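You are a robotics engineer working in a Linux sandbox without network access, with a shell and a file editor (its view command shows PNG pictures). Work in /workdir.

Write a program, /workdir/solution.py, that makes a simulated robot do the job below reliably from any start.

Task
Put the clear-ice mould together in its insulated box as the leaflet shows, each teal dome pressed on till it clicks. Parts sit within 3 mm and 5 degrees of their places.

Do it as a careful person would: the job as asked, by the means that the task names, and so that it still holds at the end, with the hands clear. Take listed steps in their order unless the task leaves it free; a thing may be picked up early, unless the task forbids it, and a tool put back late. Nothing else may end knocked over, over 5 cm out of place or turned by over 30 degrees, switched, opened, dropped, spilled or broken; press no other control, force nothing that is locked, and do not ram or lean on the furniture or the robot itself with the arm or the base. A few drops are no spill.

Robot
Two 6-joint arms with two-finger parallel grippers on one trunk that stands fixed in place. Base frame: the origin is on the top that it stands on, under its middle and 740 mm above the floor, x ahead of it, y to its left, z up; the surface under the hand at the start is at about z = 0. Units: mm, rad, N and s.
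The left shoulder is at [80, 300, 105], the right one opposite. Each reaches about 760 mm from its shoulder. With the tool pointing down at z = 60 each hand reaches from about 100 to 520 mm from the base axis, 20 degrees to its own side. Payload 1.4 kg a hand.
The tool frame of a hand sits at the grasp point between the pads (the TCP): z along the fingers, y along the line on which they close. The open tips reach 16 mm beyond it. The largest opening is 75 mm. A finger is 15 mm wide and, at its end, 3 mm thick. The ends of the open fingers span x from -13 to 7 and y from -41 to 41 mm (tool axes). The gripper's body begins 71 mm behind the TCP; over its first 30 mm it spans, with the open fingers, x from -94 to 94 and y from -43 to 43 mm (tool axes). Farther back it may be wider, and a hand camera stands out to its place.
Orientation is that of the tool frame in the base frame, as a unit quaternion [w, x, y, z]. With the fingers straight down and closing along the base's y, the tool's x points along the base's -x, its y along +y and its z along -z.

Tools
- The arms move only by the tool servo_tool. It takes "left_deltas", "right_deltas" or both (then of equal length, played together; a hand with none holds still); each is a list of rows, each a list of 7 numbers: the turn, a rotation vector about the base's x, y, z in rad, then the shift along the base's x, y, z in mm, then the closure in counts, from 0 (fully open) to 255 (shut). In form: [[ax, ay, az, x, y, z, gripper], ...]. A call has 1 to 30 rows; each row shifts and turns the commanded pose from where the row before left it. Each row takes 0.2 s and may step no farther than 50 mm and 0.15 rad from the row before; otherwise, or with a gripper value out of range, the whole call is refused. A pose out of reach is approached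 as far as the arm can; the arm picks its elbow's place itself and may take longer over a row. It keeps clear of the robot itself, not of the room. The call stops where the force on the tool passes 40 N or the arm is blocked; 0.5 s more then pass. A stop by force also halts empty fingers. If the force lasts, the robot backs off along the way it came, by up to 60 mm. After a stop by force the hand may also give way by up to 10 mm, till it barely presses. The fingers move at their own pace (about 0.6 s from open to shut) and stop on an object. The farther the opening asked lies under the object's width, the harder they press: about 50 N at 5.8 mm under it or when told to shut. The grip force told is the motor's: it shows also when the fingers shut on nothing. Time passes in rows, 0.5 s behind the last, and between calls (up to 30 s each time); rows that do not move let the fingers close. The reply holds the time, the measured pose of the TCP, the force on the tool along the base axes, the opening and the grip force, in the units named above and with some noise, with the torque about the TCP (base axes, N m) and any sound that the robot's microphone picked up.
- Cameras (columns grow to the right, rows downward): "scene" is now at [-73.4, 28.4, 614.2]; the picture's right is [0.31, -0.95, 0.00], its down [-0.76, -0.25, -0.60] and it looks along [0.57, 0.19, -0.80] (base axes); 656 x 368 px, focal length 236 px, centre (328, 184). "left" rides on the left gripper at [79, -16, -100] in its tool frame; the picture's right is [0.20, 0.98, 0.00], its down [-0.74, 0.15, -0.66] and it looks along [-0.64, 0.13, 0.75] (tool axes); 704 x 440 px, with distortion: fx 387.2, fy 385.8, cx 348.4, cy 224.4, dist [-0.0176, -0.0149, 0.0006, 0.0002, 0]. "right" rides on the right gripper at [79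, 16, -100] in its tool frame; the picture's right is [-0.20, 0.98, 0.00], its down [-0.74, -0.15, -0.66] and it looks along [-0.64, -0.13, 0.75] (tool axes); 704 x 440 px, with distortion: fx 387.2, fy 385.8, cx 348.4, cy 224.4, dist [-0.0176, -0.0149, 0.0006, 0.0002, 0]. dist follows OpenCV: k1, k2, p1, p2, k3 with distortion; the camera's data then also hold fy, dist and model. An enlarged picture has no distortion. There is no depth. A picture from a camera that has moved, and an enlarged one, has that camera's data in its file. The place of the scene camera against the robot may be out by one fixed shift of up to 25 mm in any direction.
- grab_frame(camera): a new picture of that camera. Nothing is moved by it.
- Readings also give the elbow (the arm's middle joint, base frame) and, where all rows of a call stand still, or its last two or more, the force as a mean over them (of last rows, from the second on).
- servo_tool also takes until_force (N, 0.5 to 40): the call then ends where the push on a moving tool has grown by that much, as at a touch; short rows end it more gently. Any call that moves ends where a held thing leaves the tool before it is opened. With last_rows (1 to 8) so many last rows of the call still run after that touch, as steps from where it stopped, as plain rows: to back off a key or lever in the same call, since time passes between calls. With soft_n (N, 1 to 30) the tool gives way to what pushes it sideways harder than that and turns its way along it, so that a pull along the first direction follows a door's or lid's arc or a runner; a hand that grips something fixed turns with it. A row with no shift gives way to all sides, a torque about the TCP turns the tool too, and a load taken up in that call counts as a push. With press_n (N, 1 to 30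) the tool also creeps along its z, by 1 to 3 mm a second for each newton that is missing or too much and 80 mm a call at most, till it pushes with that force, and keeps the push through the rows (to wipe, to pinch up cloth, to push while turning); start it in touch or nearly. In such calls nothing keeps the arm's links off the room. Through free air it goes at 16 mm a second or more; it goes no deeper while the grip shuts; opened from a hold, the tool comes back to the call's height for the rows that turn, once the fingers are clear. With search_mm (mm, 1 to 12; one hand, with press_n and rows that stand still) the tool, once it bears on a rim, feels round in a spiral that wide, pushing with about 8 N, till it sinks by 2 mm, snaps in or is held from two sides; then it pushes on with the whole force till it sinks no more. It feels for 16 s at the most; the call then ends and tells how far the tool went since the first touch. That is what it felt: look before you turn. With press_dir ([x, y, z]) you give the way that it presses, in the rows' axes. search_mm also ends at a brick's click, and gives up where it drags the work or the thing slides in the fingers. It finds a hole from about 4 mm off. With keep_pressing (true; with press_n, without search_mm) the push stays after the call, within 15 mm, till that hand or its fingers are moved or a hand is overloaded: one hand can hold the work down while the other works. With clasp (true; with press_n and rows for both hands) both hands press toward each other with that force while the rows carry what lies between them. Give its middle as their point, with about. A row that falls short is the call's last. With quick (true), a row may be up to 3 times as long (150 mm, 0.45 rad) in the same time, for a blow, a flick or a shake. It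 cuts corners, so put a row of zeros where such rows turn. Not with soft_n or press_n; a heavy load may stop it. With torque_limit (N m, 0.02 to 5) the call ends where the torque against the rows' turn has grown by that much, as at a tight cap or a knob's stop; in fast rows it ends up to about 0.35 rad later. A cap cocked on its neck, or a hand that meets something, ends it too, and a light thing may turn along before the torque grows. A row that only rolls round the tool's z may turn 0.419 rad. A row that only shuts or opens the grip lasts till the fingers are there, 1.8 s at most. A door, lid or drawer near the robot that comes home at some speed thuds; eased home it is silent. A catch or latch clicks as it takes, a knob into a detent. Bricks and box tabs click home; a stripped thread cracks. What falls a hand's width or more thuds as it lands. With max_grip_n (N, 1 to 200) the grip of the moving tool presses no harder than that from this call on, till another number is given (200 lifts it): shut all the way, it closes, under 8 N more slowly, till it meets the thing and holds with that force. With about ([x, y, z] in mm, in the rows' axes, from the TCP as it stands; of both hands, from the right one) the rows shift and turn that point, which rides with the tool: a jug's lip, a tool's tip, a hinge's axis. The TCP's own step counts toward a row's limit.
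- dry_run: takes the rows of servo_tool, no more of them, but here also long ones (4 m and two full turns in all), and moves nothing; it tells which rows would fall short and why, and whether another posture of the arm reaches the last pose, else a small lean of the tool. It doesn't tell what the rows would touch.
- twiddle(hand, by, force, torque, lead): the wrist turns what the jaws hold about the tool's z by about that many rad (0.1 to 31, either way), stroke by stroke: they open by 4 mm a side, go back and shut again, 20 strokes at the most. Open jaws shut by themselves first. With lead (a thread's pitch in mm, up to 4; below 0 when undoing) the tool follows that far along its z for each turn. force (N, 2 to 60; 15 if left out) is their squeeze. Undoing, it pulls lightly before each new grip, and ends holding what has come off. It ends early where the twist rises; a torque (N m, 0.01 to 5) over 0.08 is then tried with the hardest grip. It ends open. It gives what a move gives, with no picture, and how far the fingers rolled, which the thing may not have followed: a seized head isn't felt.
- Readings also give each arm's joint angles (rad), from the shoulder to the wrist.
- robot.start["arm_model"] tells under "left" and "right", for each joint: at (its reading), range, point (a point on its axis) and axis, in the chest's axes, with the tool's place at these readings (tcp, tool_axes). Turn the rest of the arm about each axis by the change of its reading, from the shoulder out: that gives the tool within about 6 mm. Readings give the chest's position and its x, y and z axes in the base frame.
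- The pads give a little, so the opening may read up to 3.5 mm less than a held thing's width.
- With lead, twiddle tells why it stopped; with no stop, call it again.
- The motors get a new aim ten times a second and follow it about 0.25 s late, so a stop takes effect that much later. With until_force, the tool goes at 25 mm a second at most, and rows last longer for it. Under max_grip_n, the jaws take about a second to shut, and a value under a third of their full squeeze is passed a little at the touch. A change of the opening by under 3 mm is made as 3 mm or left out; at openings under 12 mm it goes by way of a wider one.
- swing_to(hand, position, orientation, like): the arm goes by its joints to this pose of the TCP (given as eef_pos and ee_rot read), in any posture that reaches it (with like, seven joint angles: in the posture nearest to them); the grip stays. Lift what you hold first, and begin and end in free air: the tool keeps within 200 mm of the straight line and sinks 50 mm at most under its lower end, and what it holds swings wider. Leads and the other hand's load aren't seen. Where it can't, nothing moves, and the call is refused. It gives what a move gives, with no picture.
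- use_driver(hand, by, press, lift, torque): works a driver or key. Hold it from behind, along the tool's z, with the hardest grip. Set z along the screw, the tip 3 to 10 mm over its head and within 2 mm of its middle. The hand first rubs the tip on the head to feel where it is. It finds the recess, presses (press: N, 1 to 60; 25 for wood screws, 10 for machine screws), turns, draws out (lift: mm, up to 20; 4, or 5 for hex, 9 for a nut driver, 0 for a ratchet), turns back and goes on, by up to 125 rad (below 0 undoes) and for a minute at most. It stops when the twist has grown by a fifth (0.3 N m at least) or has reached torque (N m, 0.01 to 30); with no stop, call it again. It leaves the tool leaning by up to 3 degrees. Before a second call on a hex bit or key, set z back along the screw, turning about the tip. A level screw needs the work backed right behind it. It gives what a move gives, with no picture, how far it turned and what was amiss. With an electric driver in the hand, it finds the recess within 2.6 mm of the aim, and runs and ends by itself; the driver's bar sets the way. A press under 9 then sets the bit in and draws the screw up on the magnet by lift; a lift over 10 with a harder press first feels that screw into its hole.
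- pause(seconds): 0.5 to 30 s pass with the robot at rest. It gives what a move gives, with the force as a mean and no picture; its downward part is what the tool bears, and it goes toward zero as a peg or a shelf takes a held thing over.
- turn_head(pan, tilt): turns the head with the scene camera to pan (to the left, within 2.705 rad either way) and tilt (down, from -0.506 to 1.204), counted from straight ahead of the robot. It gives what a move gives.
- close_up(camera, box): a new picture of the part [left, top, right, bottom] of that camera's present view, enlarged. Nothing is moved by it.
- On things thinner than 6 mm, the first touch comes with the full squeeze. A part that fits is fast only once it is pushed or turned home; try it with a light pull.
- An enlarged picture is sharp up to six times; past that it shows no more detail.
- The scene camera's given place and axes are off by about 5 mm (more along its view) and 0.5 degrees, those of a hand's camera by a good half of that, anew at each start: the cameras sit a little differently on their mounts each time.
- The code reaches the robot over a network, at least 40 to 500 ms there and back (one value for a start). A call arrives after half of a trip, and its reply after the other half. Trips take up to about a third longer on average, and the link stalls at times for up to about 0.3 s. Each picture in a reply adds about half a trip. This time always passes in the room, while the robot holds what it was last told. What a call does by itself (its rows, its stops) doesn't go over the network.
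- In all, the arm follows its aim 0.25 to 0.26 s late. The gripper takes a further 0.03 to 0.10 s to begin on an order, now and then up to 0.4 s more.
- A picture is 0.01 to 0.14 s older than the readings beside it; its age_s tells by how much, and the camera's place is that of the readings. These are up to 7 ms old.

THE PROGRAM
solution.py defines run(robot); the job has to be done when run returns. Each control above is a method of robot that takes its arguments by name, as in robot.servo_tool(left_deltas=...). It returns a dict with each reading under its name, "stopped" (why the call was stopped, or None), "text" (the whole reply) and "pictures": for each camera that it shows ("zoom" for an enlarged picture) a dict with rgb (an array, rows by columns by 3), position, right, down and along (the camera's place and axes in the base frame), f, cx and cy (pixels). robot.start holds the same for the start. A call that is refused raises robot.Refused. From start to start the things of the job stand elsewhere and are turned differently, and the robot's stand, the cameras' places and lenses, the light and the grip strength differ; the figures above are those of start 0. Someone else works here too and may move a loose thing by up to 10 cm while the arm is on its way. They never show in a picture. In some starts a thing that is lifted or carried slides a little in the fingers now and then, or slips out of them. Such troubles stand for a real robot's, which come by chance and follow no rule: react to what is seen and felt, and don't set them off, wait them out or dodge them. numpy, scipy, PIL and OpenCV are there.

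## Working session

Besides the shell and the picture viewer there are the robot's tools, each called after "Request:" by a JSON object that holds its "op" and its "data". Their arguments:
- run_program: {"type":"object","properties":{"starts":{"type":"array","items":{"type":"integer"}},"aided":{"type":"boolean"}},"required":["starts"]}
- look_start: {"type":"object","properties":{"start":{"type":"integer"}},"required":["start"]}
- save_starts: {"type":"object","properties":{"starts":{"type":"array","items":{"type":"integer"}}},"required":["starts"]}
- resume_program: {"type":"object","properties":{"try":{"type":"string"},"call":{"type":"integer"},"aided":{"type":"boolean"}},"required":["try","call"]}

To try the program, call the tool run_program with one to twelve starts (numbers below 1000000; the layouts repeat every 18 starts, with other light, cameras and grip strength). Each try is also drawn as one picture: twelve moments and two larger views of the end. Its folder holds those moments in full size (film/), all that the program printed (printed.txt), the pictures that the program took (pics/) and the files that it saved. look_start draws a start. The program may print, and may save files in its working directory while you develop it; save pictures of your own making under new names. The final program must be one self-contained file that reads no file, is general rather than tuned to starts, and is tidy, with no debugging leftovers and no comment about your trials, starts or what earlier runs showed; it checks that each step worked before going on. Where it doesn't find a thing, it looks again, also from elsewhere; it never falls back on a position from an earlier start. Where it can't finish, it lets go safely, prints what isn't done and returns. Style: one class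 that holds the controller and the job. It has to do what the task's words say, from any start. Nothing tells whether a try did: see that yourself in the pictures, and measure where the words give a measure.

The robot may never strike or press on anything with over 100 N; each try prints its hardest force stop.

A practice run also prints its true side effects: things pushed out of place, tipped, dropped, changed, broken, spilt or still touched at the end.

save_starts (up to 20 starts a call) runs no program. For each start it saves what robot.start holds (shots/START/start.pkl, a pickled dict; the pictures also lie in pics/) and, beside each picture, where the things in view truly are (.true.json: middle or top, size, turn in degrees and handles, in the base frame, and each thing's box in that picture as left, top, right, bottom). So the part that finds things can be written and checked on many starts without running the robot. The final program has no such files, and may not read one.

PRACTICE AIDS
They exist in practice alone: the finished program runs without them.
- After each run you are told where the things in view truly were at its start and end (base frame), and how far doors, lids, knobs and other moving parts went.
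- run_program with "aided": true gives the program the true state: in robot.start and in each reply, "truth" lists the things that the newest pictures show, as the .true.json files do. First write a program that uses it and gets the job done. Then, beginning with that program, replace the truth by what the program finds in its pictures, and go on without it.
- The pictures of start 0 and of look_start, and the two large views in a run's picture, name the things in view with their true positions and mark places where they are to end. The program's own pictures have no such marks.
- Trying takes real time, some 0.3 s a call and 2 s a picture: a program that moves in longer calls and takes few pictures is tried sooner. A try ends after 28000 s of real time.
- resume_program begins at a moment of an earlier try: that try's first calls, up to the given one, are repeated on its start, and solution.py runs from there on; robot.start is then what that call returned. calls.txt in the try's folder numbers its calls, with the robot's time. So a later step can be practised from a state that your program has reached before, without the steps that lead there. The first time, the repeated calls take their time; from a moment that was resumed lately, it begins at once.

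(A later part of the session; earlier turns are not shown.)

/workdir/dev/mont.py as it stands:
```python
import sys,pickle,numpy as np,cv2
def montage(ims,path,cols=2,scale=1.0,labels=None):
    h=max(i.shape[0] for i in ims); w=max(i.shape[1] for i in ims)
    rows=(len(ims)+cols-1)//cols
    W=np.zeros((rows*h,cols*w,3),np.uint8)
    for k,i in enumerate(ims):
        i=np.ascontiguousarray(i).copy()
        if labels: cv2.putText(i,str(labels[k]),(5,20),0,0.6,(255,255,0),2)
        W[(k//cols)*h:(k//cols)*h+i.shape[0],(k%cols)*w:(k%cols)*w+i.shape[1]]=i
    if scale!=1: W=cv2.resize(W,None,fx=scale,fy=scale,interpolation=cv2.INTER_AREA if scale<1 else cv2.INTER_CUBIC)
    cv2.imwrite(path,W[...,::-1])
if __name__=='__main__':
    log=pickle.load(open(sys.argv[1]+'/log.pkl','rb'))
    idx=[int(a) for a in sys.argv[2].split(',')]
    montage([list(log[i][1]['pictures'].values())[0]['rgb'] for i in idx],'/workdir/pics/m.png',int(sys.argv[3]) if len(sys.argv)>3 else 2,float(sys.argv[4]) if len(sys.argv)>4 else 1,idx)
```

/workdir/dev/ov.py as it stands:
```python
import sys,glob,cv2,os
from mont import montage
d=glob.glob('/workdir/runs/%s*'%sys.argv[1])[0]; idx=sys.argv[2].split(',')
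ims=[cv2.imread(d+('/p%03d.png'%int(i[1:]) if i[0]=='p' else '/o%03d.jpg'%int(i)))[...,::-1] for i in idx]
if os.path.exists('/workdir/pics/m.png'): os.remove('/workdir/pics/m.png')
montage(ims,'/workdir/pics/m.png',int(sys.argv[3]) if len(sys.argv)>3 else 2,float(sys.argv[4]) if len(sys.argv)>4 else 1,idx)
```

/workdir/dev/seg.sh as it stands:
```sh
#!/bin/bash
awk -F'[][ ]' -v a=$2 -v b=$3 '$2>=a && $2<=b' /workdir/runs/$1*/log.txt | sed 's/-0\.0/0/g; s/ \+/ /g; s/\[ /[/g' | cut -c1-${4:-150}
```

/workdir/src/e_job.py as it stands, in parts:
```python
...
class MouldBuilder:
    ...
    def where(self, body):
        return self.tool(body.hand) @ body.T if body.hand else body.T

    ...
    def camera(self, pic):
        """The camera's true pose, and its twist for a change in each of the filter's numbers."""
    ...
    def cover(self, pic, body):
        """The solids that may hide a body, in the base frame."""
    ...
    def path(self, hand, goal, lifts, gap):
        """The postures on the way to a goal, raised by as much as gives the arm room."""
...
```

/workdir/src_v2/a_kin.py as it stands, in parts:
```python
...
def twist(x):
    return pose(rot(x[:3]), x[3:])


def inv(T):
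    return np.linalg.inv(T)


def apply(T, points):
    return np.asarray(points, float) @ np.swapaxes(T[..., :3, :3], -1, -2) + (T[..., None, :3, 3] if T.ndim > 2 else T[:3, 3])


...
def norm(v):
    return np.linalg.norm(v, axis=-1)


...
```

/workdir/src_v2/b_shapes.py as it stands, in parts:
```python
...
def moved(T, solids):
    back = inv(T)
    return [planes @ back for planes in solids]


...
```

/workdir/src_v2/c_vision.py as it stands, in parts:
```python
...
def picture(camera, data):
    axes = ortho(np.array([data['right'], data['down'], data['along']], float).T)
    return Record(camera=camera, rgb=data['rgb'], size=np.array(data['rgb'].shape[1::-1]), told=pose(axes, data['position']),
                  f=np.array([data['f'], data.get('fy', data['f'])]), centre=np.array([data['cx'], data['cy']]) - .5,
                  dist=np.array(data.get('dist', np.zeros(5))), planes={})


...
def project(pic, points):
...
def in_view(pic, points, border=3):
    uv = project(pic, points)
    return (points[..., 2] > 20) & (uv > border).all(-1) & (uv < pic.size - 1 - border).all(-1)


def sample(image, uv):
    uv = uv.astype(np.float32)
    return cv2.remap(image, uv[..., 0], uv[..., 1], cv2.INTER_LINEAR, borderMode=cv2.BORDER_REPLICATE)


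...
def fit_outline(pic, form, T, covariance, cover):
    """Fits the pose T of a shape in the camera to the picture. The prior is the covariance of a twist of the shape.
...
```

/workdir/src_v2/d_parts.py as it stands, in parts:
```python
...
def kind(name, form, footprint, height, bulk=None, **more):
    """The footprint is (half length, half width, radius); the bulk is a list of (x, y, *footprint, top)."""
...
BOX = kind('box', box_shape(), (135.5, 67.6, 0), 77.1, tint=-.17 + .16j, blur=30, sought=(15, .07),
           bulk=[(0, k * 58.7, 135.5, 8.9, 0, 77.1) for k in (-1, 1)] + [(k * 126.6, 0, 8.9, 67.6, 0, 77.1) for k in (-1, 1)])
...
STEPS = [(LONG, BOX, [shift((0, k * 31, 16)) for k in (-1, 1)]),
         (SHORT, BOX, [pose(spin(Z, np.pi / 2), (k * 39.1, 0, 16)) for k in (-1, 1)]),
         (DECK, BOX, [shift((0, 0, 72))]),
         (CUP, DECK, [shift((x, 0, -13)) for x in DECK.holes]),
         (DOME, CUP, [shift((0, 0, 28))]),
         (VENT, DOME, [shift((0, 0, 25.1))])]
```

```bash
cd /workdir; F="sed s/\ d\ \[[^]]*\]//"; dev/seg.sh 013_start0 262 275 170 | sed 's/ d \[[^]]*\]//' | grep -v " z "; echo; dev/seg.sh 013_start4 222 240 170 | sed 's/ d \[[^]]*\]//' | grep -v "move\|left box"|head -24; dev/seg.sh 013_start4 274 284 170 | sed 's/ d \[[^]]*\]//' | grep -v " z "
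```

```text
[262 388] move l 4 (175.0 47.7 16.9|-0.8 0.2 179.7) e [0. -0.8 -1.1] eq [-1 9 -5 2 0 1] F [0 0 -2] gap 58.5 
[263 390] move l 4 (168.1 51.1 69.8|-0.4 0.3 179.6) e [-0.8 -1.7 0.5] eq [-5 3 -4 -1 0 2] F [0 1 -2] gap 58.5 
[264 394] move l 15 (458.4 127.8 96.3|1.2 1.6 -162.3) e [-1.6 -0.7 -0. ] eq [-4 -7 12 -5 5 3] F [-3 1 -1] gap 58.5 
[265 394] o086 left box OK share 0.98 hits 63 u2 0.6 [0.5 0.1 0.3] (462.6 51.1 0.8|0.1 0.1 89.9)
[265 394] o086 left deck OK share 0.60 hits 120 u2 2.8 [-0.3 0.1 0.3] (461.8 51.9 73.1|-0.1 0.2 89.8)
[265 394] o086 left cup held OK share 0.82 hits 160 u2 1.2 [-0.3 0.3 0.6] (458.9 127.4 96.3|1.8 1.4 -162.5)
[266 396] move l 6 (461.0 128.8 74.2|1.2 0.9 -162.3) e [-1.2 -0.5 -1.9] eq [-2 2 4 1 -1 -1] F [-1 -1 1] gap 58.5 
[267 397] move l 1 (463.4 129.6 75.0|1.1 1.5 -162.1) e [-0.1 -1.2 0.8] eq [-4 -1 -1 -1 5 3] F [-1 1 0] gap 58.5 
[268 397] o087 left box OK share 0.75 hits 47 u2 0.6 [0.5 -0.1 -0.1] (462.6 51.1 0.9|0.1 0.1 89.9)
[268 397] o087 left deck OK share 0.65 hits 129 u2 1.1 [-0.2 0.2 0.1] (461.8 51.9 73.1|-0.1 0.2 89.8)
[268 397] o087 left cup held OK share 0.78 hits 153 u2 0.0 [-0. 0. -0.] (463.6 129.2 74.9|1.2 1.5 -162.1)
[269 399] move l 5 (462.6 129.0 63.2|0.2 0.4 -162.2) e [-0.4 -1.1 1.6] eq [-2 -5 1 -2 -1 0] F [-1 0 0] gap 58.5 
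[269 399] LOWER True
[269 399] PUT True
[272 404] LET_GO None
[273 404] o088 left box OK share 0.86 hits 83 u2 13.9 [-0.8 -3. 2.6] (462.6 51.1 0.9|0.1 0.1 89.9)
[273 404] o088 left deck FAIL share 0.08 hits 16 u2 0.2 [-0.1 -0. 0. ] 
[273 404] o088 left cup OK share 0.88 hits 163 u2 11.0 [2.6 -1.7 -7.4] (459.9 129.7 55.9|-0.1 -0.4 -162.2)
[274 404] o089 scene box OK share 0.87 hits 125 u2 0.5 [-0.1 0.1 0.1] (462.9 51.0 0.9|0.1 0.1 89.9)
[274 404] o089 scene deck OK share 0.74 hits 213 u2 0.7 [-0.1 0. -0. ] (462.1 51.7 73.2|-0.1 0.2 89.8)
[274 404] o089 scene cup FAIL share 0.26 hits 45 u2 1.1 [-0.2 0.1 -0.4] 
[274 404] SEATED False (0 2.5 -4.0|0.4)

[223 318] TAKE_HOLD True
[227 327] o081 left deck OK share 0.76 hits 128 u2 0.9 [-0.1 0.3 0.1] (453.4 150.1 72.9|-0.2 0.2 89.9)
[227 327] o081 left cup held OK share 0.53 hits 105 u2 1.7 [0.3 0.1 1.5] (444.2 148.6 93.2|-1.6 -1.6 5.3)
[232 332] o082 left deck OK share 0.76 hits 124 u2 1.4 [-0.3 0.2 0. ] (453.4 150.1 72.9|-0.2 0.2 89.9)
[232 332] o082 left cup held OK share 0.52 hits 88 u2 0.1 [0. 0. 0.] (455.0 150.7 75.4|-0.7 -1.9 6.3)
[235 334] o083 left deck OK share 0.78 hits 126 u2 1.6 [-0. -0.1 0.1] (453.4 150.1 72.9|-0.2 0.2 89.9)
[235 334] o083 left cup held FAIL share 0.51 hits 87 u2 0.1 [0.1 0. -0. ] 
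[236 334] o084 left deck OK share 0.77 hits 124 u2 0.6 [0. 0. 0.1] (453.4 150.1 72.9|-0.2 0.2 89.9)
[236 334] o084 left cup held FAIL share 0.51 hits 87 u2 0.1 [0.2 0. -0.1] 
[237 334] o085 left deck OK share 0.78 hits 125 u2 0.6 [-0. -0. 0.1] (453.4 150.1 72.9|-0.2 0.2 89.9)
[237 334] o085 left cup held FAIL share 0.50 hits 85 u2 0.1 [-0.4 0.2 0.2] 
[237 334] PUT False
[240 343] o086 left long baffle FAIL None 
[240 343] o086 left long baffle FAIL None 
[240 343] o086 left cup held OK share 0.59 hits 117 u2 0.3 [-0.1 -0.1 0.1] (514.5 -64.7 22.9|0.7 0.5 0.1)
[274 390] move l 1 (454.7 149.7 77.3|0.2 -2.4 -18.0) e [0.1 -0.2 0.9] eq [-2 -3 1 -2 4 1] F [0 1 0] gap 58.2 
[275 390] o092 left box OK share 0.96 hits 22 u2 0.2 [0. 0.3 -0.3] (454.2 149.0 0.5|0.1 0.1 90.0)
[275 390] o092 left deck OK share 0.79 hits 139 u2 1.0 [-0.1 0.4 0. ] (453.4 150.1 73.0|-0.2 0.2 89.9)
[275 390] o092 left cup held OK share 0.54 hits 93 u2 0.2 [-0.1 0.1 0. ] (455.2 149.9 77.6|0.2 -2.5 -18.0)
[276 392] move l 6 (454.4 149.5 67.4|0.2 -1.2 -18.1) e [-0.2 -1.2 5.9] eq [-2 -16 3 -5 -2 0] F [-2 0 3] gap 58.2 
[277 394] move l 2 (455.5 148.9 67.5|0.1 -1.4 -18.0) e [1.1 -0.5 6. ] eq [0 -13 0 -5 0 2] F [-2 1 4] gap 58.2 
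[278 395] move l 2 (455.9 148.8 67.2|0.2 -1.5 -18.1) e [0.5 -0.2 5.7] eq [0 -14 0 -2 -1 -2] F [-3 2 5] gap 58.2 
[279 396] move l 2 (455.3 148.9 66.0|0.1 -1.3 -18.1) e [-0.4 0. 4.5] eq [1 -13 2 0 -2 2] F [-3 2 9] gap 58.2 push 4
[279 396] LOWER True
[279 396] PUT True
[282 401] LET_GO None
[283 401] o093 left box OK share 0.89 hits 83 u2 0.9 [-0.5 -0.1 0.6] (454.2 149.0 0.5|0.1 0.1 90.0)
[283 401] o093 left deck FAIL share 0.13 hits 21 u2 0.2 [-0. 0.1 -0. ] 
[283 401] o093 left cup OK share 0.76 hits 131 u2 9.5 [2.4 -0.2 -7. ] (457.3 148.0 59.1|-0.5 -0.2 -18.1)
[284 401] o094 scene box OK share 0.86 hits 101 u2 0.5 [-0.1 0. 0.1] (454.0 149.0 0.5|0.1 0.1 90.0)
[284 401] o094 scene deck FAIL share 0.10 hits 24 u2 0.5 [-0. -0. 0.1] 
[284 401] o094 scene cup OK share 0.61 hits 102 u2 5.2 [-1.3 0.3 0.6] (456.3 148.6 59.7|-0.7 0.1 -18.1)
[284 401] SEATED False (-1.5 -3.0 -0.3|0.6)
[284 401] PLAN cup left tilt 8 grip [0. -0. 25.5] cost 11.7 (456.3 148.6 59.7|-0.7 0.1 -18.1) -> (453.3 150.1 60.0|0.1 0.1 90.0)
```

```bash
cd /workdir; dev/seg.sh 013_start12 405 453 150 | sed 's/ d \[[^]]*\]//; s/ eq \[[^]]*\]//' | grep -v "left box\| z \|scene box\|scene deck"|head -70
```

```text
[405 585] o119 scene cup OK share 0.81 hits 30 u2 0.3 [-0.1 0. -0.1] (460.4 473.7 58.5|0.1 -1.7 -126.3)
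[405 585] o119 scene dome OK share 0.85 hits 62 u2 0.1 [0. -0. -0.] (460.5 474.7 87.6|-0.3 0.1 -114.2)
[405 585] o119 scene vent FAIL share 0.18 hits 11 u2 0.3 [-0. 0.1 0.1] 
[405 585] SEATED True (0.8 0.6 -2.6|0.6)
[405 585] PLAN vent left tilt 21 grip [0. 0. 19.] cost 0.5 (164.9 34.4 0|0.0 0.0 -180.0) -> (460.8 396.7 112.6|0.1 0.1 89.9)
[407 593] o120 left vent OK share 0.85 hits 69 u2 0.7 [0.9 1.9 -0.3] (164.2 32.7 -0.1|0.0 0 -180.0)
[409 596] o121 left vent OK share 0.92 hits 79 u2 0.1 [-0.1 0.5 0.2] (164.2 32.3 -0.1|0.0 0 180.0)
[413 602] TAKE_HOLD True
[414 603] move l 4 (164.4 33.9 17.7|-0.2 0.1 180.0) e [-0.9 1.5 -0.4] F [0 0 -2] gap 16.5 
[415 605] move l 4 (171.8 44.4 69.8|-0.1 0.5 -179.5) e [0.5 0.9 1. ] F [0 0 -1] gap 16.5 
[416 611] move l 25 (455.2 397.9 149.5|1.9 -1.3 -42.3) e [-0.9 2.7 0.3] F [-4 0 -1] gap 16.5 
[417 611] o122 left deck OK share 0.85 hits 102 u2 2.0 [0.7 -0. -0.1] (460.2 395.3 72.8|-0.3 0 89.9)
[417 611] o122 left cup FAIL share 0.50 hits 8 u2 0.1 [-0.1 0. -0.1] 
[417 611] o122 left dome OK share 0.84 hits 91 u2 3.6 [0.3 0.3 0.1] (460.8 396.6 87.6|-0.1 -0.1 -102.4)
[417 611] o122 left vent held FAIL share 0.46 hits 27 u2 0.4 [0.3 0.5 1.3] 
[418 611] o123 left deck OK share 0.83 hits 101 u2 0.7 [-0. 0.1 0. ] (460.2 395.3 72.8|-0.3 0 89.9)
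[418 611] o123 left cup FAIL share 0.50 hits 8 u2 0.0 [-0. 0. -0.] 
[418 611] o123 left dome OK share 0.83 hits 90 u2 0.9 [0. 0.1 -0.1] (460.9 396.5 87.6|-0.1 0 -102.4)
[418 611] o123 left vent held FAIL share 0.46 hits 27 u2 0.2 [0.3 0.6 1.2] 
[419 611] o124 left deck OK share 0.83 hits 101 u2 0.6 [-0. 0.1 0. ] (460.2 395.3 72.8|-0.3 0 90.0)
[419 611] o124 left cup FAIL share 0.47 hits 7 u2 0.0 [-0.1 0. -0. ] 
[419 611] o124 left dome OK share 0.83 hits 88 u2 0.6 [0. 0.1 -0.1] (460.9 396.5 87.6|0 0 -102.4)
[419 611] o124 left vent held FAIL share 0.51 hits 31 u2 1.1 [-0.8 -2.2 3.9] 
[420 611] o125 left deck OK share 0.85 hits 102 u2 0.6 [-0. 0.1 0. ] (460.2 395.3 72.8|-0.3 0 90.0)
[420 611] o125 left cup FAIL share 0.47 hits 7 u2 0.1 [-0.1 0. -0. ] 
[420 611] o125 left dome OK share 0.82 hits 87 u2 0.7 [0.1 0. -0. ] (460.9 396.5 87.6|0 0 -102.4)
[420 611] o125 left vent held FAIL share 0.50 hits 30 u2 1.0 [-0.8 -2.4 4. ] 
[421 611] o126 left deck OK share 0.86 hits 103 u2 0.7 [-0. 0.1 0. ] (460.2 395.3 72.8|-0.3 0 90.0)
[421 611] o126 left cup FAIL share 0.47 hits 7 u2 0.1 [-0.1 0. -0. ] 
[421 611] o126 left dome OK share 0.83 hits 87 u2 0.8 [0.1 0. -0. ] (461.0 396.5 87.6|0 0 -102.4)
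[421 611] o126 left vent held FAIL share 0.50 hits 30 u2 0.8 [-1. -2.5 4.2] 
[421 611] PUT False
[422 620] move l 25 (169.2 34.7 30.3|2.1 1.7 -179.4) e [-1.1 1.6 -0.2] F [0 1 1] gap 16.5 
[423 620] o127 left long baffle FAIL None 
[423 620] o127 left long baffle FAIL None 
[423 620] o127 left vent held OK share 0.69 hits 41 u2 0.2 [0.2 0.5 1.3] (169.0 34.2 31.6|1.2 1.8 -179.5)
[424 622] move l 6 (167.5 29.3 11.7|2.1 1.6 -179.9) e [0.3 0.8 -0.3] F [0 0 1] gap 16.5 
[425 623] move l 1 (167.1 28.4 11.3|2.3 1.5 -179.9) e [0.3 0.1 -0.5] F [1 0 0] gap 16.5 
[426 623] o128 left long baffle FAIL None 
[426 623] o128 left long baffle FAIL None 
[426 623] o128 left vent held OK share 0.68 hits 40 u2 0.0 [0. 0. -0.] (167.0 28.4 11.3|2.4 1.4 -179.9)
[427 625] move l 4 (165.3 32.0 0.2|0.2 0.5 -180.0) e [-0.1 -0.4 1.1] F [0 2 3] gap 16.5 
[428 626] move l 1 (165.4 32.0 0.3|0.2 0.4 -179.9) e [0.6 -0. 0.3] F [0 1 3] gap 16.5 
[428 626] LOWER True
[428 626] PUT True
[431 631] LET_GO None
[431 631] PLAN vent left tilt 24 grip [0. 0. 19.] cost 2.0 (165.4 32.0 0.3|0.2 0.4 -179.9) -> (461.0 396.5 112.7|0.1 0.1 89.9)
[433 634] o129 left vent OK share 0.84 hits 70 u2 0.2 [0.6 -0.1 -0.4] (164.9 32.1 -0.1|0.6 -0.1 -180.0)
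[435 636] o130 left vent OK share 0.92 hits 78 u2 0.1 [0. 0.6 0.1] (164.9 31.6 0.0|0.6 -0.2 -180.0)
[439 642] TAKE_HOLD True
[440 644] move l 4 (164.2 33.7 17.6|0.3 -0.2 -180.0) e [-1. 2.1 -0.4] F [0 0 -1] gap 16.5 
[441 645] move l 4 (173.5 44.9 69.1|0.6 0.5 -180.0) e [0.9 0.3 0.8] F [-1 0 -1] gap 16.5 
[442 650] move l 21 (454.6 399.4 150.4|2.4 -0.3 -66.0) e [-1.1 2.9 1.1] F [-2 0 0] gap 16.5 
[443 650] o131 left deck OK share 0.70 hits 61 u2 0.5 [0. -0.1 -0. ] (460.2 395.3 72.8|-0.3 0 90.0)
[443 650] o131 left cup FAIL share 0.43 hits 6 u2 0.1 [-0. 0.1 -0. ] 
[443 650] o131 left dome OK share 0.83 hits 86 u2 1.7 [0.2 0.2 0. ] (461.0 396.5 87.6|0 0 -102.4)
[443 650] o131 left vent held OK share 0.63 hits 38 u2 0.6 [-0.2 -0.1 1.1] (454.3 400.3 151.6|1.2 0.5 -66.0)
[444 653] move l 6 (458.5 399.1 128.4|1.8 -0.1 -65.8) e [-0.7 1. -0.9] F [2 2 1] gap 16.5 
[445 654] move l 1 (459.4 398.6 128.3|2.0 -0.4 -65.9) e [-0.6 2. -0.6] F [-2 -1 0] gap 16.5 
[446 655] move l 1 (460.0 396.5 128.6|1.9 -1.1 -66.1) e [-0.2 0.2 0.1] F [0 0 -1] gap 16.5 
[447 655] o132 left deck OK share 0.77 hits 50 u2 0.6 [-0. 0.2 0.2] (460.2 395.3 72.9|-0.3 0 90.0)
[447 655] o132 left cup FAIL share 0.40 hits 12 u2 0.1 [-0.1 0. -0. ] 
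[447 655] o132 left dome OK share 0.84 hits 106 u2 0.9 [0. 0.3 -0.1] (461.0 396.5 87.6|0 0 -102.4)
[447 655] o132 left vent held OK share 0.59 hits 35 u2 0.1 [0. 0.1 -0. ] (460.1 396.6 128.3|2.0 -1.1 -66.2)
[448 658] move l 6 (461.0 397.1 112.9|-0.2 -0.9 -66.1) e [-0. 0.7 1.1] F [-1 0 1] gap 16.5 
[448 658] LOWER True
[448 658] PUT True
[451 662] LET_GO None
[452 662] o133 left deck OK share 0.77 hits 61 u2 1.4 [-0.1 -0.2 0. ] (460.2 395.3 72.9|-0.3 0 90.0)
[452 662] o133 left cup FAIL None 
```

```bash
cd /workdir/dev; cat > r1.py <<'E'
from lib import *
import collections
START=pickle.load(open('/workdir/shots/0/start.pkl','rb'))
KINDS={k.name:k for k in (BOX,*[x[0] for x in STEPS])}
def cases(pattern,names,maxk=220):
    for d in sorted(glob.glob('/workdir/runs/'+pattern)):
        for f in sorted(glob.glob(d+'/s[0-9]*.pkl')):
            k=int(os.path.basename(f)[1:].split('_')[0])
            if k>maxk or ('start13' in d and k>110): continue
            st,pic,i=pickle.load(open(f,'rb'))
            if st['bodies'][i].kind not in names: continue
            j=MouldBuilder.__new__(MouldBuilder)
            for b in st['bodies']: b.kind=KINDS[b.kind]
            j.__dict__.update(st); pic.rgb=cv2.imread(d+'/p%03d.png'%k)[...,::-1].copy(); pic.planes={}
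            yield os.path.basename(d),k,j,pic,j.bodies[i]
if __name__=='__main__':
  stats=collections.defaultdict(list); data=[]
  for run,k,j,pic,b in cases('013_*',('cup','dome','vent')):
    cam,_=j.camera(pic); T=inv(cam)@j.where(b); cover=moved(inv(cam),j.cover(pic,b))
    if not b.hand and b.seat is None and pic.camera=='scene': continue
    f=fit_outline(pic,b.kind.form,T,np.diag([.02,.02,.01,1.5,1.5,1.5])**2,cover)
    if not f: continue
    data.append((run,k,b.kind.name,'held' if b.hand else 'seated' if b.seat else 'loose',pic,T@twist(f.root@f.u),cover,f.share,f.hits))
    pic.rgb=None; pic.planes={}
    if f.share<.4: continue
    t=f.trace; n=len(b.kind.form.edges)
    for i,p,h,c,s in zip(t.index,t.points,t.hit,t.colour,t.found[:,0]):
        stats[b.kind.name,'held' if b.hand else 'scene' if pic.camera=='scene' else 'hand',('ring %.1f %.1f'%(norm(p[:2]),p[2]) if i<n else 'lathe z%d'%(p[2]//6*6)),'crease' if c=='light' else 'sil'].append(h)
  pickle.dump(data,open('r1.pkl','wb'))
  rows=sorted({(k[0],k[2],k[3]) for k in stats})
  for r in rows:
    cells=[stats.get((r[0],m,r[1],r[2]),[]) for m in ('held','hand','scene')]
    if sum(map(len,cells))>300: print(*r,' | '.join('%5d %.2f'%(len(c),np.mean(c) if c else 0) for c in cells))
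E
time python3 r1.py
```

```text
cup lathe z0 sil   503 0.48 |   171 0.47 |     0 0.00
cup lathe z12 sil   953 0.76 |   558 0.90 |     0 0.00
cup lathe z18 sil   341 0.96 |  1128 0.91 |   257 0.86
cup lathe z24 sil   395 0.66 |   958 0.79 |    95 0.95
cup lathe z30 sil   226 0.50 |   239 0.29 |    22 0.45
cup lathe z6 sil   641 0.45 |   298 0.58 |     0 0.00
cup ring 21.4 4.0 sil   396 0.84 |   198 0.71 |     0 0.00
cup ring 21.5 4.0 sil   219 0.79 |   117 0.77 |     0 0.00
cup ring 24.1 32.0 crease  3240 0.73 |  4388 0.90 |   927 0.90
cup ring 24.1 32.0 sil  2364 0.80 |  3790 0.86 |   770 0.98
cup ring 25.7 32.0 crease  2429 0.40 |  4398 0.40 |   839 0.32
cup ring 25.7 32.0 sil  3119 0.79 |  3604 0.62 |   613 0.44
cup ring 26.0 10.0 sil   380 0.63 |   353 0.82 |     0 0.00
cup ring 30.0 18.8 sil   595 0.96 |   904 0.93 |   194 0.82
cup ring 30.0 28.0 crease  2937 0.33 |  6613 0.53 |  2728 0.80
cup ring 30.0 28.0 sil   916 0.75 |  4638 0.92 |  1281 0.97
dome lathe z0 sil   919 0.94 |  1296 0.99 |   352 1.00
dome lathe z12 sil  1006 0.68 |  1659 0.97 |   377 0.99
dome lathe z18 sil  1290 0.77 |  1493 0.95 |   146 0.97
dome lathe z24 sil  1420 0.83 |   742 0.96 |    10 1.00
dome lathe z30 sil  1078 0.64 |  1399 0.30 |   232 0.01
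dome lathe z6 sil   429 0.91 |  1377 0.98 |   332 0.98
dome ring 18.3 26.0 sil   573 0.75 |   807 0.95 |    15 0.80
dome ring 23.9 21.0 sil   234 0.74 |   878 0.97 |   382 0.97
dome ring 27.7 16.0 sil   255 0.69 |   699 0.99 |   274 0.98
dome ring 29.9 0.0 sil  3102 0.82 |  2368 0.80 |  1066 0.87
dome ring 29.9 11.0 sil   414 0.94 |  1467 0.99 |   370 0.98
dome ring 5.1 36.0 crease   131 0.61 |   223 0.59 |    11 0.36
dome ring 5.1 36.0 sil   217 0.62 |   316 0.84 |    17 0.94
dome ring 5.2 36.0 crease  1174 0.56 |  2112 0.63 |    93 0.52
dome ring 5.2 36.0 sil  1084 0.52 |  1620 0.77 |    97 0.86
dome ring 9.0 36.0 crease  1224 0.52 |  2298 0.76 |   534 0.88
dome ring 9.0 36.0 sil  1647 0.84 |  2438 0.81 |   197 0.44
vent lathe z0 sil   756 0.93 |   200 0.99 |     0 0.00
vent lathe z12 sil    34 0.79 |   464 0.96 |   172 0.92
vent lathe z18 sil     5 0.40 |   405 0.98 |   128 0.95
vent lathe z6 sil   292 0.95 |   153 0.95 |    43 0.88
vent ring 2.6 0.0 sil   708 0.97 |   195 0.97 |     0 0.00
vent ring 7.5 25.0 crease   827 0.38 |   755 0.92 |   343 0.99
vent ring 7.5 25.0 sil   796 0.48 |   689 0.53 |   338 0.86
vent ring 9.0 10.9 sil  1068 0.85 |   558 0.94 |   183 0.95
vent ring 9.0 25.0 crease   564 0.15 |   689 0.83 |   348 0.85
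vent ring 9.0 25.0 sil   655 0.97 |   817 0.98 |   356 1.00
real	2m57.998s
user	2m38.581s
sys	0m9.635s
```

```bash
cd /workdir; dev/seg.sh 013_start12 500 557 150 | sed 's/ d \[[^]]*\]//; s/ eq \[[^]]*\]//' | grep -v "left box\| z \|scene box\|scene deck\| cup \|left deck"|head -50; echo; dev/seg.sh 013_start2 490 514 150 | sed 's/ d \[[^]]*\]//; s/ eq \[[^]]*\]//' | grep -v "left box\| z \|scene box\|scene deck\| cup "|head -50
```

```text
[500 739] o143 left dome FAIL share 0.15 hits 17 u2 3.7 [0.5 0.1 0.9] 
[500 739] o143 left vent held OK share 0.97 hits 36 u2 0.2 [0.4 0.1 -0. ] (460.2 316.4 127.1|-0.7 -1.8 5.3)
[501 740] move l 1 (460.2 318.4 127.3|-0.7 -1.8 5.6) e [-0.3 1.5 -0.2] F [-1 0 0] gap 16.7 
[502 741] move l 1 (460.0 317.6 127.2|-0.8 -1.7 5.4) e [-0.5 -0.1 -0.5] F [0 0 -1] gap 16.7 
[503 742] move l 1 (460.2 318.4 127.2|-0.8 -1.8 5.5) e [-0.3 1.2 -0.5] F [0 0 -1] gap 16.7 
[504 744] move l 1 (460.1 317.5 127.3|-1.0 -1.8 5.3) e [-0.5 0. -0.2] F [0 1 -1] gap 16.7 
[505 744] move l 1 (460.1 318.2 127.5|-1.0 -1.8 5.4) e [-0.4 0.9 -0.3] F [-1 -1 0] gap 16.7 
[506 746] move l 1 (460.3 317.1 127.5|-1.3 -1.8 5.1) e [-0.2 -0.2 -0.5] F [0 0 -1] gap 16.7 
[507 746] o144 left dome FAIL share 0.16 hits 18 u2 2.1 [0.4 0.1 0.5] 
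[507 746] o144 left vent held OK share 0.97 hits 36 u2 0.1 [0.2 0. -0. ] (460.4 317.1 127.6|-1.2 -1.6 5.1)
[508 748] move l 6 (463.1 317.8 114.6|-1.2 0.1 5.1) e [1.4 0.8 5.6] F [-2 -1 2] gap 16.7 
[509 749] move l 2 (465.0 318.0 114.7|-1.1 0.1 5.1) e [1.2 0.3 5.2] F [-3 0 3] gap 16.7 
[510 750] move l 2 (466.5 318.1 114.5|-1.1 0.2 5.1) e [0.9 0.1 5.3] F [-3 -1 4] gap 16.7 
[511 752] move l 2 (465.8 318.7 112.9|-1.1 0.6 5.2) e [-0.9 0.5 3.7] F [-6 -1 7] gap 16.7 push 4
[511 752] LOWER True
[511 752] PUT True
[514 756] LET_GO None
[515 756] o145 left dome FAIL share 0.05 hits 3 u2 0.1 [0.1 0. 0.1] 
[515 756] o145 left vent OK share 0.86 hits 65 u2 1.5 [0.7 -0.2 -1.1] (466.5 318.5 111.8|0.1 -0.7 5.2)
[516 756] o146 scene dome FAIL share 0.31 hits 19 u2 0.8 [0.2 0.1 0.4] 
[516 756] o146 scene vent OK share 0.96 hits 52 u2 2.2 [-1.3 -0. 0.2] (465.2 318.3 112.0|0.1 -0.7 5.2)
[516 756] SEATED False (1.2 -3.8 1.8|0.8)
[516 756] PLAN vent left tilt 28 grip [-0. 0. 19.] cost 3.6 (465.2 318.3 112.0|0.1 -0.7 5.2) -> (461.4 317.1 110.2|0.1 0.1 89.9)
[518 762] o147 left vent OK share 0.96 hits 68 u2 0.8 [-1.4 0.1 -0.7] (464.1 318.3 111.9|0.1 -0.7 5.2)
[520 764] o148 left vent OK share 0.62 hits 47 u2 0.1 [0.6 0.5 -0.1] (464.6 318.9 111.8|0.1 -0.7 5.2)
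[523 769] TAKE_HOLD True
[524 770] move l 4 (464.3 319.4 130.5|-0.4 -0.7 5.2) e [-0.2 0. 0.6] F [-1 0 -2] gap 16.7 
[525 772] move l 4 (448.6 318.4 180.0|-0.4 -0.7 5.4) e [0.3 2.1 0.3] F [0 0 -2] gap 16.7 
[526 775] move l 8 (455.6 316.8 146.7|0.2 -2.6 -6.1) e [-0.1 1.7 0.4] F [0 -1 1] gap 16.7 
[527 775] o149 left dome FAIL share 0.14 hits 14 u2 0.2 [0.1 0.1 0.2] 
[527 775] o149 left vent held OK share 0.55 hits 34 u2 0.5 [-0.9 -0.1 0.9] (454.4 316.9 148.5|0.1 -1.1 -6.2)
[528 778] move l 6 (459.7 317.5 126.3|0.2 -2.0 -6.1) e [-0.8 0.4 -0.2] F [2 0 1] gap 16.7 
[529 778] move l 1 (460.2 317.6 126.0|0.2 -2.1 -6.1) e [-0.3 0.4 -0.6] F [-1 0 -1] gap 16.7 
[530 780] move l 1 (459.9 317.7 125.9|0.2 -2.0 -6.1) e [-0.6 0.5 -0.3] F [-2 0 -1] gap 16.7 
[531 780] move l 1 (460.2 317.5 126.0|0.2 -2.1 -6.1) e [-0.3 0.1 -0.1] F [0 0 0] gap 16.7 
[532 782] move l 1 (460.0 317.7 126.0|0.2 -2.0 -6.1) e [-0.6 0.4 -0.1] F [0 0 -1] gap 16.7 
[533 783] move l 1 (460.3 317.5 126.2|0.2 -2.1 -6.1) e [-0.3 0.2 -0. ] F [-1 -1 0] gap 16.7 
[534 783] o150 left dome FAIL share 0.17 hits 18 u2 0.5 [0.1 0.1 0.2] 
[534 783] o150 left vent held FAIL share 0.49 hits 31 u2 0.0 [0. 0. -0.] 
[535 783] o151 left dome FAIL share 0.16 hits 18 u2 0.5 [0.1 0.1 0.3] 
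[535 783] o151 left vent held OK share 0.55 hits 35 u2 0.3 [0.1 0. 0.1] (459.9 317.7 126.1|0.9 -4.8 -6.1)
[536 784] move l 1 (460.2 317.0 126.2|0.6 -4.9 -6.2) e [-0.4 -0.2 -0.1] F [0 0 0] gap 16.7 
[537 786] move l 1 (459.7 317.8 126.1|0.7 -4.8 -6.1) e [-0.8 0.6 -0.3] F [-1 0 0] gap 16.7 
[538 787] move l 1 (459.9 317.6 126.2|0.7 -4.8 -6.1) e [-0.6 0.3 -0.2] F [0 0 -1] gap 16.7 
[539 788] move l 1 (459.9 318.0 126.3|0.7 -4.8 -6.1) e [-0.6 0.8 -0.2] F [0 0 0] gap 16.7 
[540 789] move l 1 (460.0 317.7 126.3|0.6 -4.8 -6.1) e [-0.5 0.3 -0.2] F [-2 -1 0] gap 16.7 
[541 790] move l 1 (460.2 316.9 126.5|0.4 -4.9 -6.2) e [-0.4 -0.3 -0. ] F [0 -2 0] gap 16.7 
[542 790] o152 left dome FAIL share 0.13 hits 15 u2 0.5 [0.1 0.1 0. ] 
[542 790] o152 left vent held OK share 0.62 hits 40 u2 0.1 [0. 0. -0.] (460.3 317.0 126.5|0.5 -4.7 -6.2)
[543 792] move l 6 (462.1 317.4 112.2|0.3 -2.8 -6.1) e [0.7 0.8 3. ] F [-2 0 1] gap 16.7 

[493 762] TAKE_HOLD True
[494 764] move l 4 (193.4 -296.0 5.8|0.1 -0.3 0.5) e [-0. 0.8 -0.5] F [-1 0 0] gap 17.1 
[495 766] move l 4 (208.1 -270.7 55.3|0.3 0.1 1.1) e [1.9 2.5 2.6] F [0 -1 -1] gap 17.1 
[496 771] move l 21 (447.0 181.4 147.9|-2.1 1.3 102.3) e [0.3 4.1 1. ] F [0 1 2] gap 17.1 
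[497 771] o134 left deck OK share 0.77 hits 36 u2 0.3 [-0. -0.3 -0.2] (454.2 96.3 73.1|-0.1 0.1 90.2)
[497 771] o134 left dome OK share 0.86 hits 76 u2 5.4 [-0.4 -0.4 1. ] (455.1 174.9 87.9|0.1 -0.1 -17.5)
[497 771] o134 left vent held FAIL share 0.14 hits 11 u2 1.2 [0.6 1.1 -2.2] 
[498 771] o135 left deck OK share 0.78 hits 36 u2 0.1 [-0. -0.1 -0.1] (454.2 96.3 73.1|-0.1 0.1 90.2)
[498 771] o135 left dome OK share 0.85 hits 74 u2 0.6 [0.1 -0. 0.1] (455.0 174.9 87.9|0.0 -0.1 -17.5)
[498 771] o135 left vent held OK share 0.89 hits 25 u2 9.3 [-0.2 -0.6 13.9] (447.5 181.5 163.1|-0.9 0.6 102.4)
[499 774] move l 9 (453.8 180.1 129.9|-1.9 1.3 103.0) e [-0.7 3.3 0.6] F [1 0 1] gap 16.9 
[500 776] move l 2 (454.0 176.3 130.2|-2.0 1.4 102.4) e [-0.4 0.9 0.4] F [0 1 1] gap 16.9 
[501 777] move l 1 (453.4 175.4 130.8|-2.0 1.6 102.1) e [-0.3 1.5 0.2] F [1 0 0] gap 16.9 
[502 778] move l 1 (454.5 176.0 131.6|-2.2 1.7 102.2) e [0.5 1.4 0.1] F [1 -1 0] gap 16.9 
[503 779] move l 1 (454.2 175.5 131.6|-2.0 2.1 102.0) e [0.1 0.7 0. ] F [1 -1 0] gap 16.9 
[504 780] move l 1 (454.2 175.4 131.6|-2.0 2.0 102.0) e [0. 0.4 -0.1] F [1 0 0] gap 16.9 
[505 780] o136 left deck OK share 0.88 hits 44 u2 0.9 [-0.2 0.1 0.1] (454.2 96.3 73.1|-0.1 0.1 90.2)
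[505 780] o136 left dome OK share 0.68 hits 84 u2 0.5 [0.2 0.1 0. ] (455.1 174.9 87.9|0.0 -0.2 -17.5)
[505 780] o136 left vent held OK share 0.93 hits 25 u2 0.1 [-0.1 -0.4 -0. ] (454.4 175.6 131.2|-2.3 2.1 102.0)
[506 781] move l 1 (454.3 175.1 131.3|-2.1 2.5 101.7) e [0.1 0.3 0.1] F [1 0 0] gap 16.9 
[507 781] o137 left deck OK share 0.82 hits 41 u2 0.6 [-0.1 0. 0.1] (454.2 96.3 73.1|-0.1 0.1 90.2)
[507 781] o137 left dome OK share 0.71 hits 86 u2 0.5 [0.2 0.1 0. ] (455.2 174.9 87.9|0.0 -0.2 -17.5)
[507 781] o137 left vent held OK share 0.92 hits 24 u2 0.1 [-0.1 -0.4 -0.1] (454.6 175.2 131.2|-1.9 2.4 101.8)
[508 784] move l 7 (457.3 175.7 121.6|-1.1 1.9 102.0) e [0.8 1. 9.4] F [-2 0 3] gap 16.9 
[509 786] move l 3 (459.2 174.5 121.1|-1.2 2.2 101.9) e [0.8 -0.7 9.2] F [-3 0 3] gap 17.1 
[510 787] move l 3 (460.8 174.1 121.6|-1.5 2.4 101.8) e [0.4 -0.1 9.7] F [-4 1 4] gap 16.9 
[511 788] move l 3 (460.1 173.8 119.5|-1.2 2.4 101.7) e [-1.5 0. 7.6] F [-5 2 8] gap 16.9 push 4
[512 790] move l 3 (459.2 173.6 118.4|-0.9 2.4 101.6) e [-1.5 0.1 6.4] F [-3 1 12] gap 16.9 push 8
[512 790] LOWER False
[513 792] move l 3 (457.3 179.2 141.4|-3.6 2.6 102.7) e [2.9 3.3 4. ] F [1 0 0] gap 16.9 
[514 792] o138 left deck OK share 0.69 hits 31 u2 1.0 [-0.2 0.1 0.2] (454.2 96.3 73.1|-0.1 0.1 90.2)
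[514 792] o138 left dome FAIL share 0.45 hits 48 u2 5.5 [-0.1 -0.3 0.4] 
[514 792] o138 left vent held OK share 0.96 hits 26 u2 0.1 [0. -0.2 -0.1] (457.5 179.8 140.9|-3.3 2.4 102.7)
```

```bash
cd /workdir; dev/seg.sh 013_start2 461 494 170 | sed 's/ d \[[^]]*\]//; s/ eq \[[^]]*\]//' | grep -v "left box\|scene box\|scene deck\| cup \|trial FAIL"|head -60; cd dev; python3 ov.py 013_start2 128,129,132,133,135,137 3 0.66
```

```text
[461 702] o126 scene dome OK share 0.61 hits 51 u2 1.1 [-0.1 -0.2 0. ] (453.7 96.6 88.1|0.1 0.1 -18.0)
[461 702] o126 scene vent OK share 0.78 hits 54 u2 4.8 [1. 2.5 1.3] (453.3 96.3 113.2|-0.1 -0.3 150.3)
[461 702] SEATED True (-0.3 0.6 0.1|0.4)
[461 702] PLAN vent right tilt 45 grip [0. 0. 19.] cost 12.8 (198.6 -297.6 -0.1|0 0 0.0) -> (226.6 202.6 9.0|135.0 90.0 0.0)
[461 702] NOTE detour
[463 718] move r 30 z 91.7 e [-1.7 -1.2 0.4] F [1 -2 0] gap 39.9 
[464 718] o127 right vent OK share 0.79 hits 48 u2 0.6 [-1.3 2.6 0.8] (198.1 -296.3 0|0 0 0)
[465 720] move r 6 z 52.0 e [-2.3 1. -0.7] F [-1 0 1] gap 39.9 
[466 720] o128 right vent OK share 0.80 hits 49 u2 0.1 [0.2 -0.2 0.2] (198.4 -296.7 0|0.0 0.0 0.0)
[467 721] move r 1 z 51.0 e [-0.4 -0.8 -0.7] F [1 1 0] gap 39.9 
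[468 723] move r 4 z 31.1 e [-2.8 -0.3 4.3] F [-4 -3 8] gap 39.6 
[469 724] move r 1 z 35.2 e [1.3 -2.7 4.3] F [-4 -1 10] gap 39.6 
[470 725] move r 1 z 40.3 e [4.7 -4.9 7.6] F [-3 -4 12] gap 39.6 
[471 726] move r 1 z 47.7 e [5.7 -7.7 11.2] F [-4 -7 17] gap 39.6 
[472 727] move r 1 z 60.2 e [11.6 -13.4 16.4] F [-3 -11 21] gap 39.6 
[473 729] move r 3 z 61.9 e [2.3 -2.5 1.6] F [1 -1 1] gap 39.9 
[474 730] move r 5 z 96.9 e [8.5 -14.1 -25.6] F [0 0 0] gap 39.9 
[474 730] TAKE_HOLD False
[475 736] move r 19 z 199.4 e [-0.7 0.6 2.5] F [0 0 2] gap 39.9 
[479 736] o131 scene vent trial OK share 0.89 hits 74 u2 0.1 [0.6 0.5 -0.1] (198.0 -298.0 0.0|0.0 0.0 0.0)
[479 736] o131 scene vent trial OK share 0.49 hits 39 u2 0.1 [-0. 0. 1.7] (216.1 -316.8 9.0|-135.0 90.0 0.0)
[479 736] o131 scene vent trial OK share 0.52 hits 39 u2 0.1 [0. 2.4 0.5] (189.2 -290.0 9.0|45.0 90.0 0.0)
[479 736] o131 scene vent trial OK share 0.92 hits 76 u2 0.1 [0.1 -0. -0.1] (198.5 -297.5 0|0 0 0.0)
[479 736] o131 scene vent OK share 0.92 hits 76 u2 0.1 [0.1 -0. -0.1] (198.6 -297.6 -0.1|0 0 0.0)
[479 736] PLAN vent left tilt 45 grip [-0. 0. 19.] cost 3.2 (198.6 -297.6 -0.1|0 0 0.0) -> (455.5 175.1 112.3|0.1 0.2 90.2)
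[481 748] move l 35 z 99.0 e [-2.8 -1.6 7.4] F [-1 1 0] gap 40.3 
[482 748] o132 left vent OK share 0.84 hits 59 u2 0.8 [-1.5 -2.3 -0.2] (197.4 -299.6 -0.1|0 0 0.0)
[483 750] move l 7 z 53.1 e [0.7 2.9 0.6] F [-1 0 1] gap 40.3 
[484 750] o133 left vent OK share 0.86 hits 82 u2 2.7 [-4.2 -1.6 1.1] (193.5 -300.8 0|-0.1 0.0 0.0)
[485 752] move l 2 z 50.9 e [-1.7 3. -2. ] F [-1 5 0] gap 40.3 
[486 753] move l 1 z 42.0 e [0.8 0.9 -10.5] F [1 -3 0] gap 40.3 
[487 754] move l 1 z 53.6 e [1. 0.8 3.3] F [1 -3 0] gap 40.3 
[488 756] move l 4 z 29.5 e [-0.8 3.2 2. ] F [-1 4 -1] gap 40.3 
[489 756] move l 1 z 18.0 e [1.3 3.7 -11.2] F [-1 3 2] gap 40.3 
[490 758] move l 3 z 26.2 e [0.4 -0.7 -0.5] F [-2 3 0] gap 40.3 
[491 759] move l 1 z 19.7 e [0.8 3.9 -6.6] F [2 -4 0] gap 40.3 
[492 760] move l 1 z 30.7 e [1.4 0. 4.4] F [1 -3 0] gap 40.3 
[493 762] move l 6 z 19.0 e [-1.2 4.1 -12.1] F [-1 1 0] gap 17.1 
[493 762] TAKE_HOLD True
[494 764] move l 4 (193.4 -296.0 5.8|0.1 -0.3 0.5) e [-0. 0.8 -0.5] F [-1 0 0] gap 17.1 
```

View /workdir/pics/m.png

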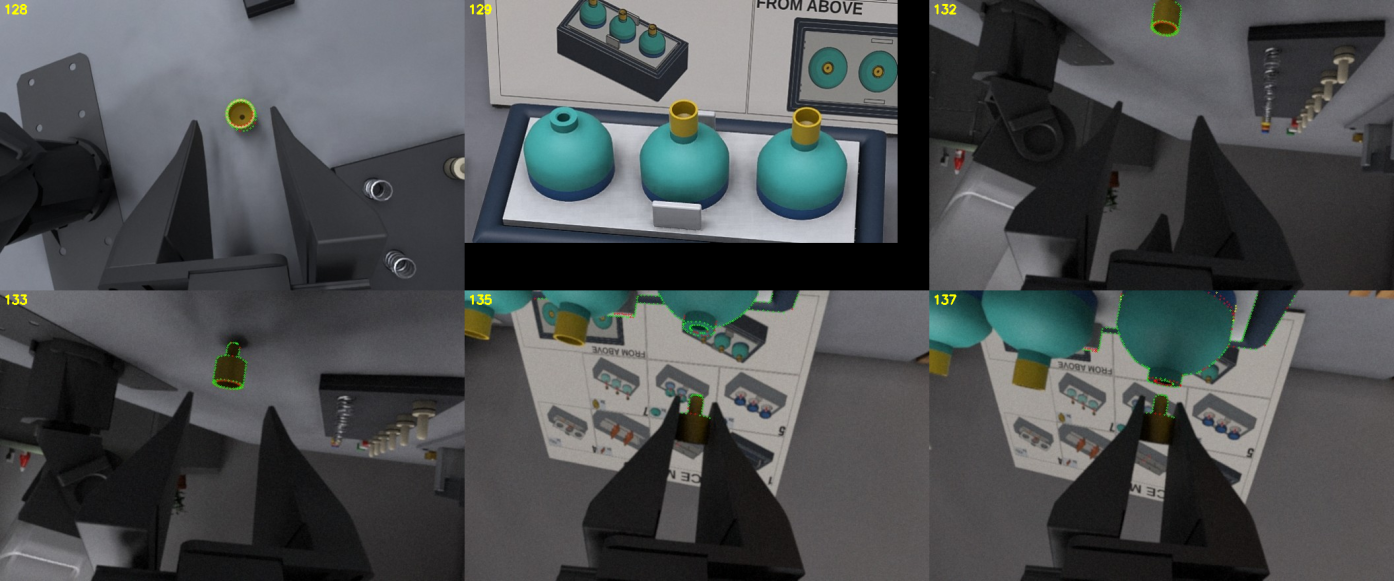

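```bash
cd /workdir/dev; cat > r2.py <<'E'
from lib import *
ims=[];lab=[]
for s in map(int,sys.argv[1].split(',')):
    st=pickle.load(open(f'/workdir/shots/{s}/start.pkl','rb')); pic=picture('scene',st['pictures']['scene'])
    g=np.stack(np.meshgrid(np.arange(760,-80,-2.),np.arange(700,-640,-2.),[0.],indexing='ij'),-1)[:,:,0]
    P=apply(inv(pic.told),g); im=sample(pic.rgb,project(pic,P))*in_view(pic,P)[...,None]
    ims.append(im.astype(np.uint8)); lab.append(str(s))
os.remove('/workdir/pics/m.png'); montage(ims,'/workdir/pics/m.png',3,.72,lab)
E
python3 r2.py 0,1,2,3,4,5,6,7,9,12,15,17
```

```text
(no output)
```

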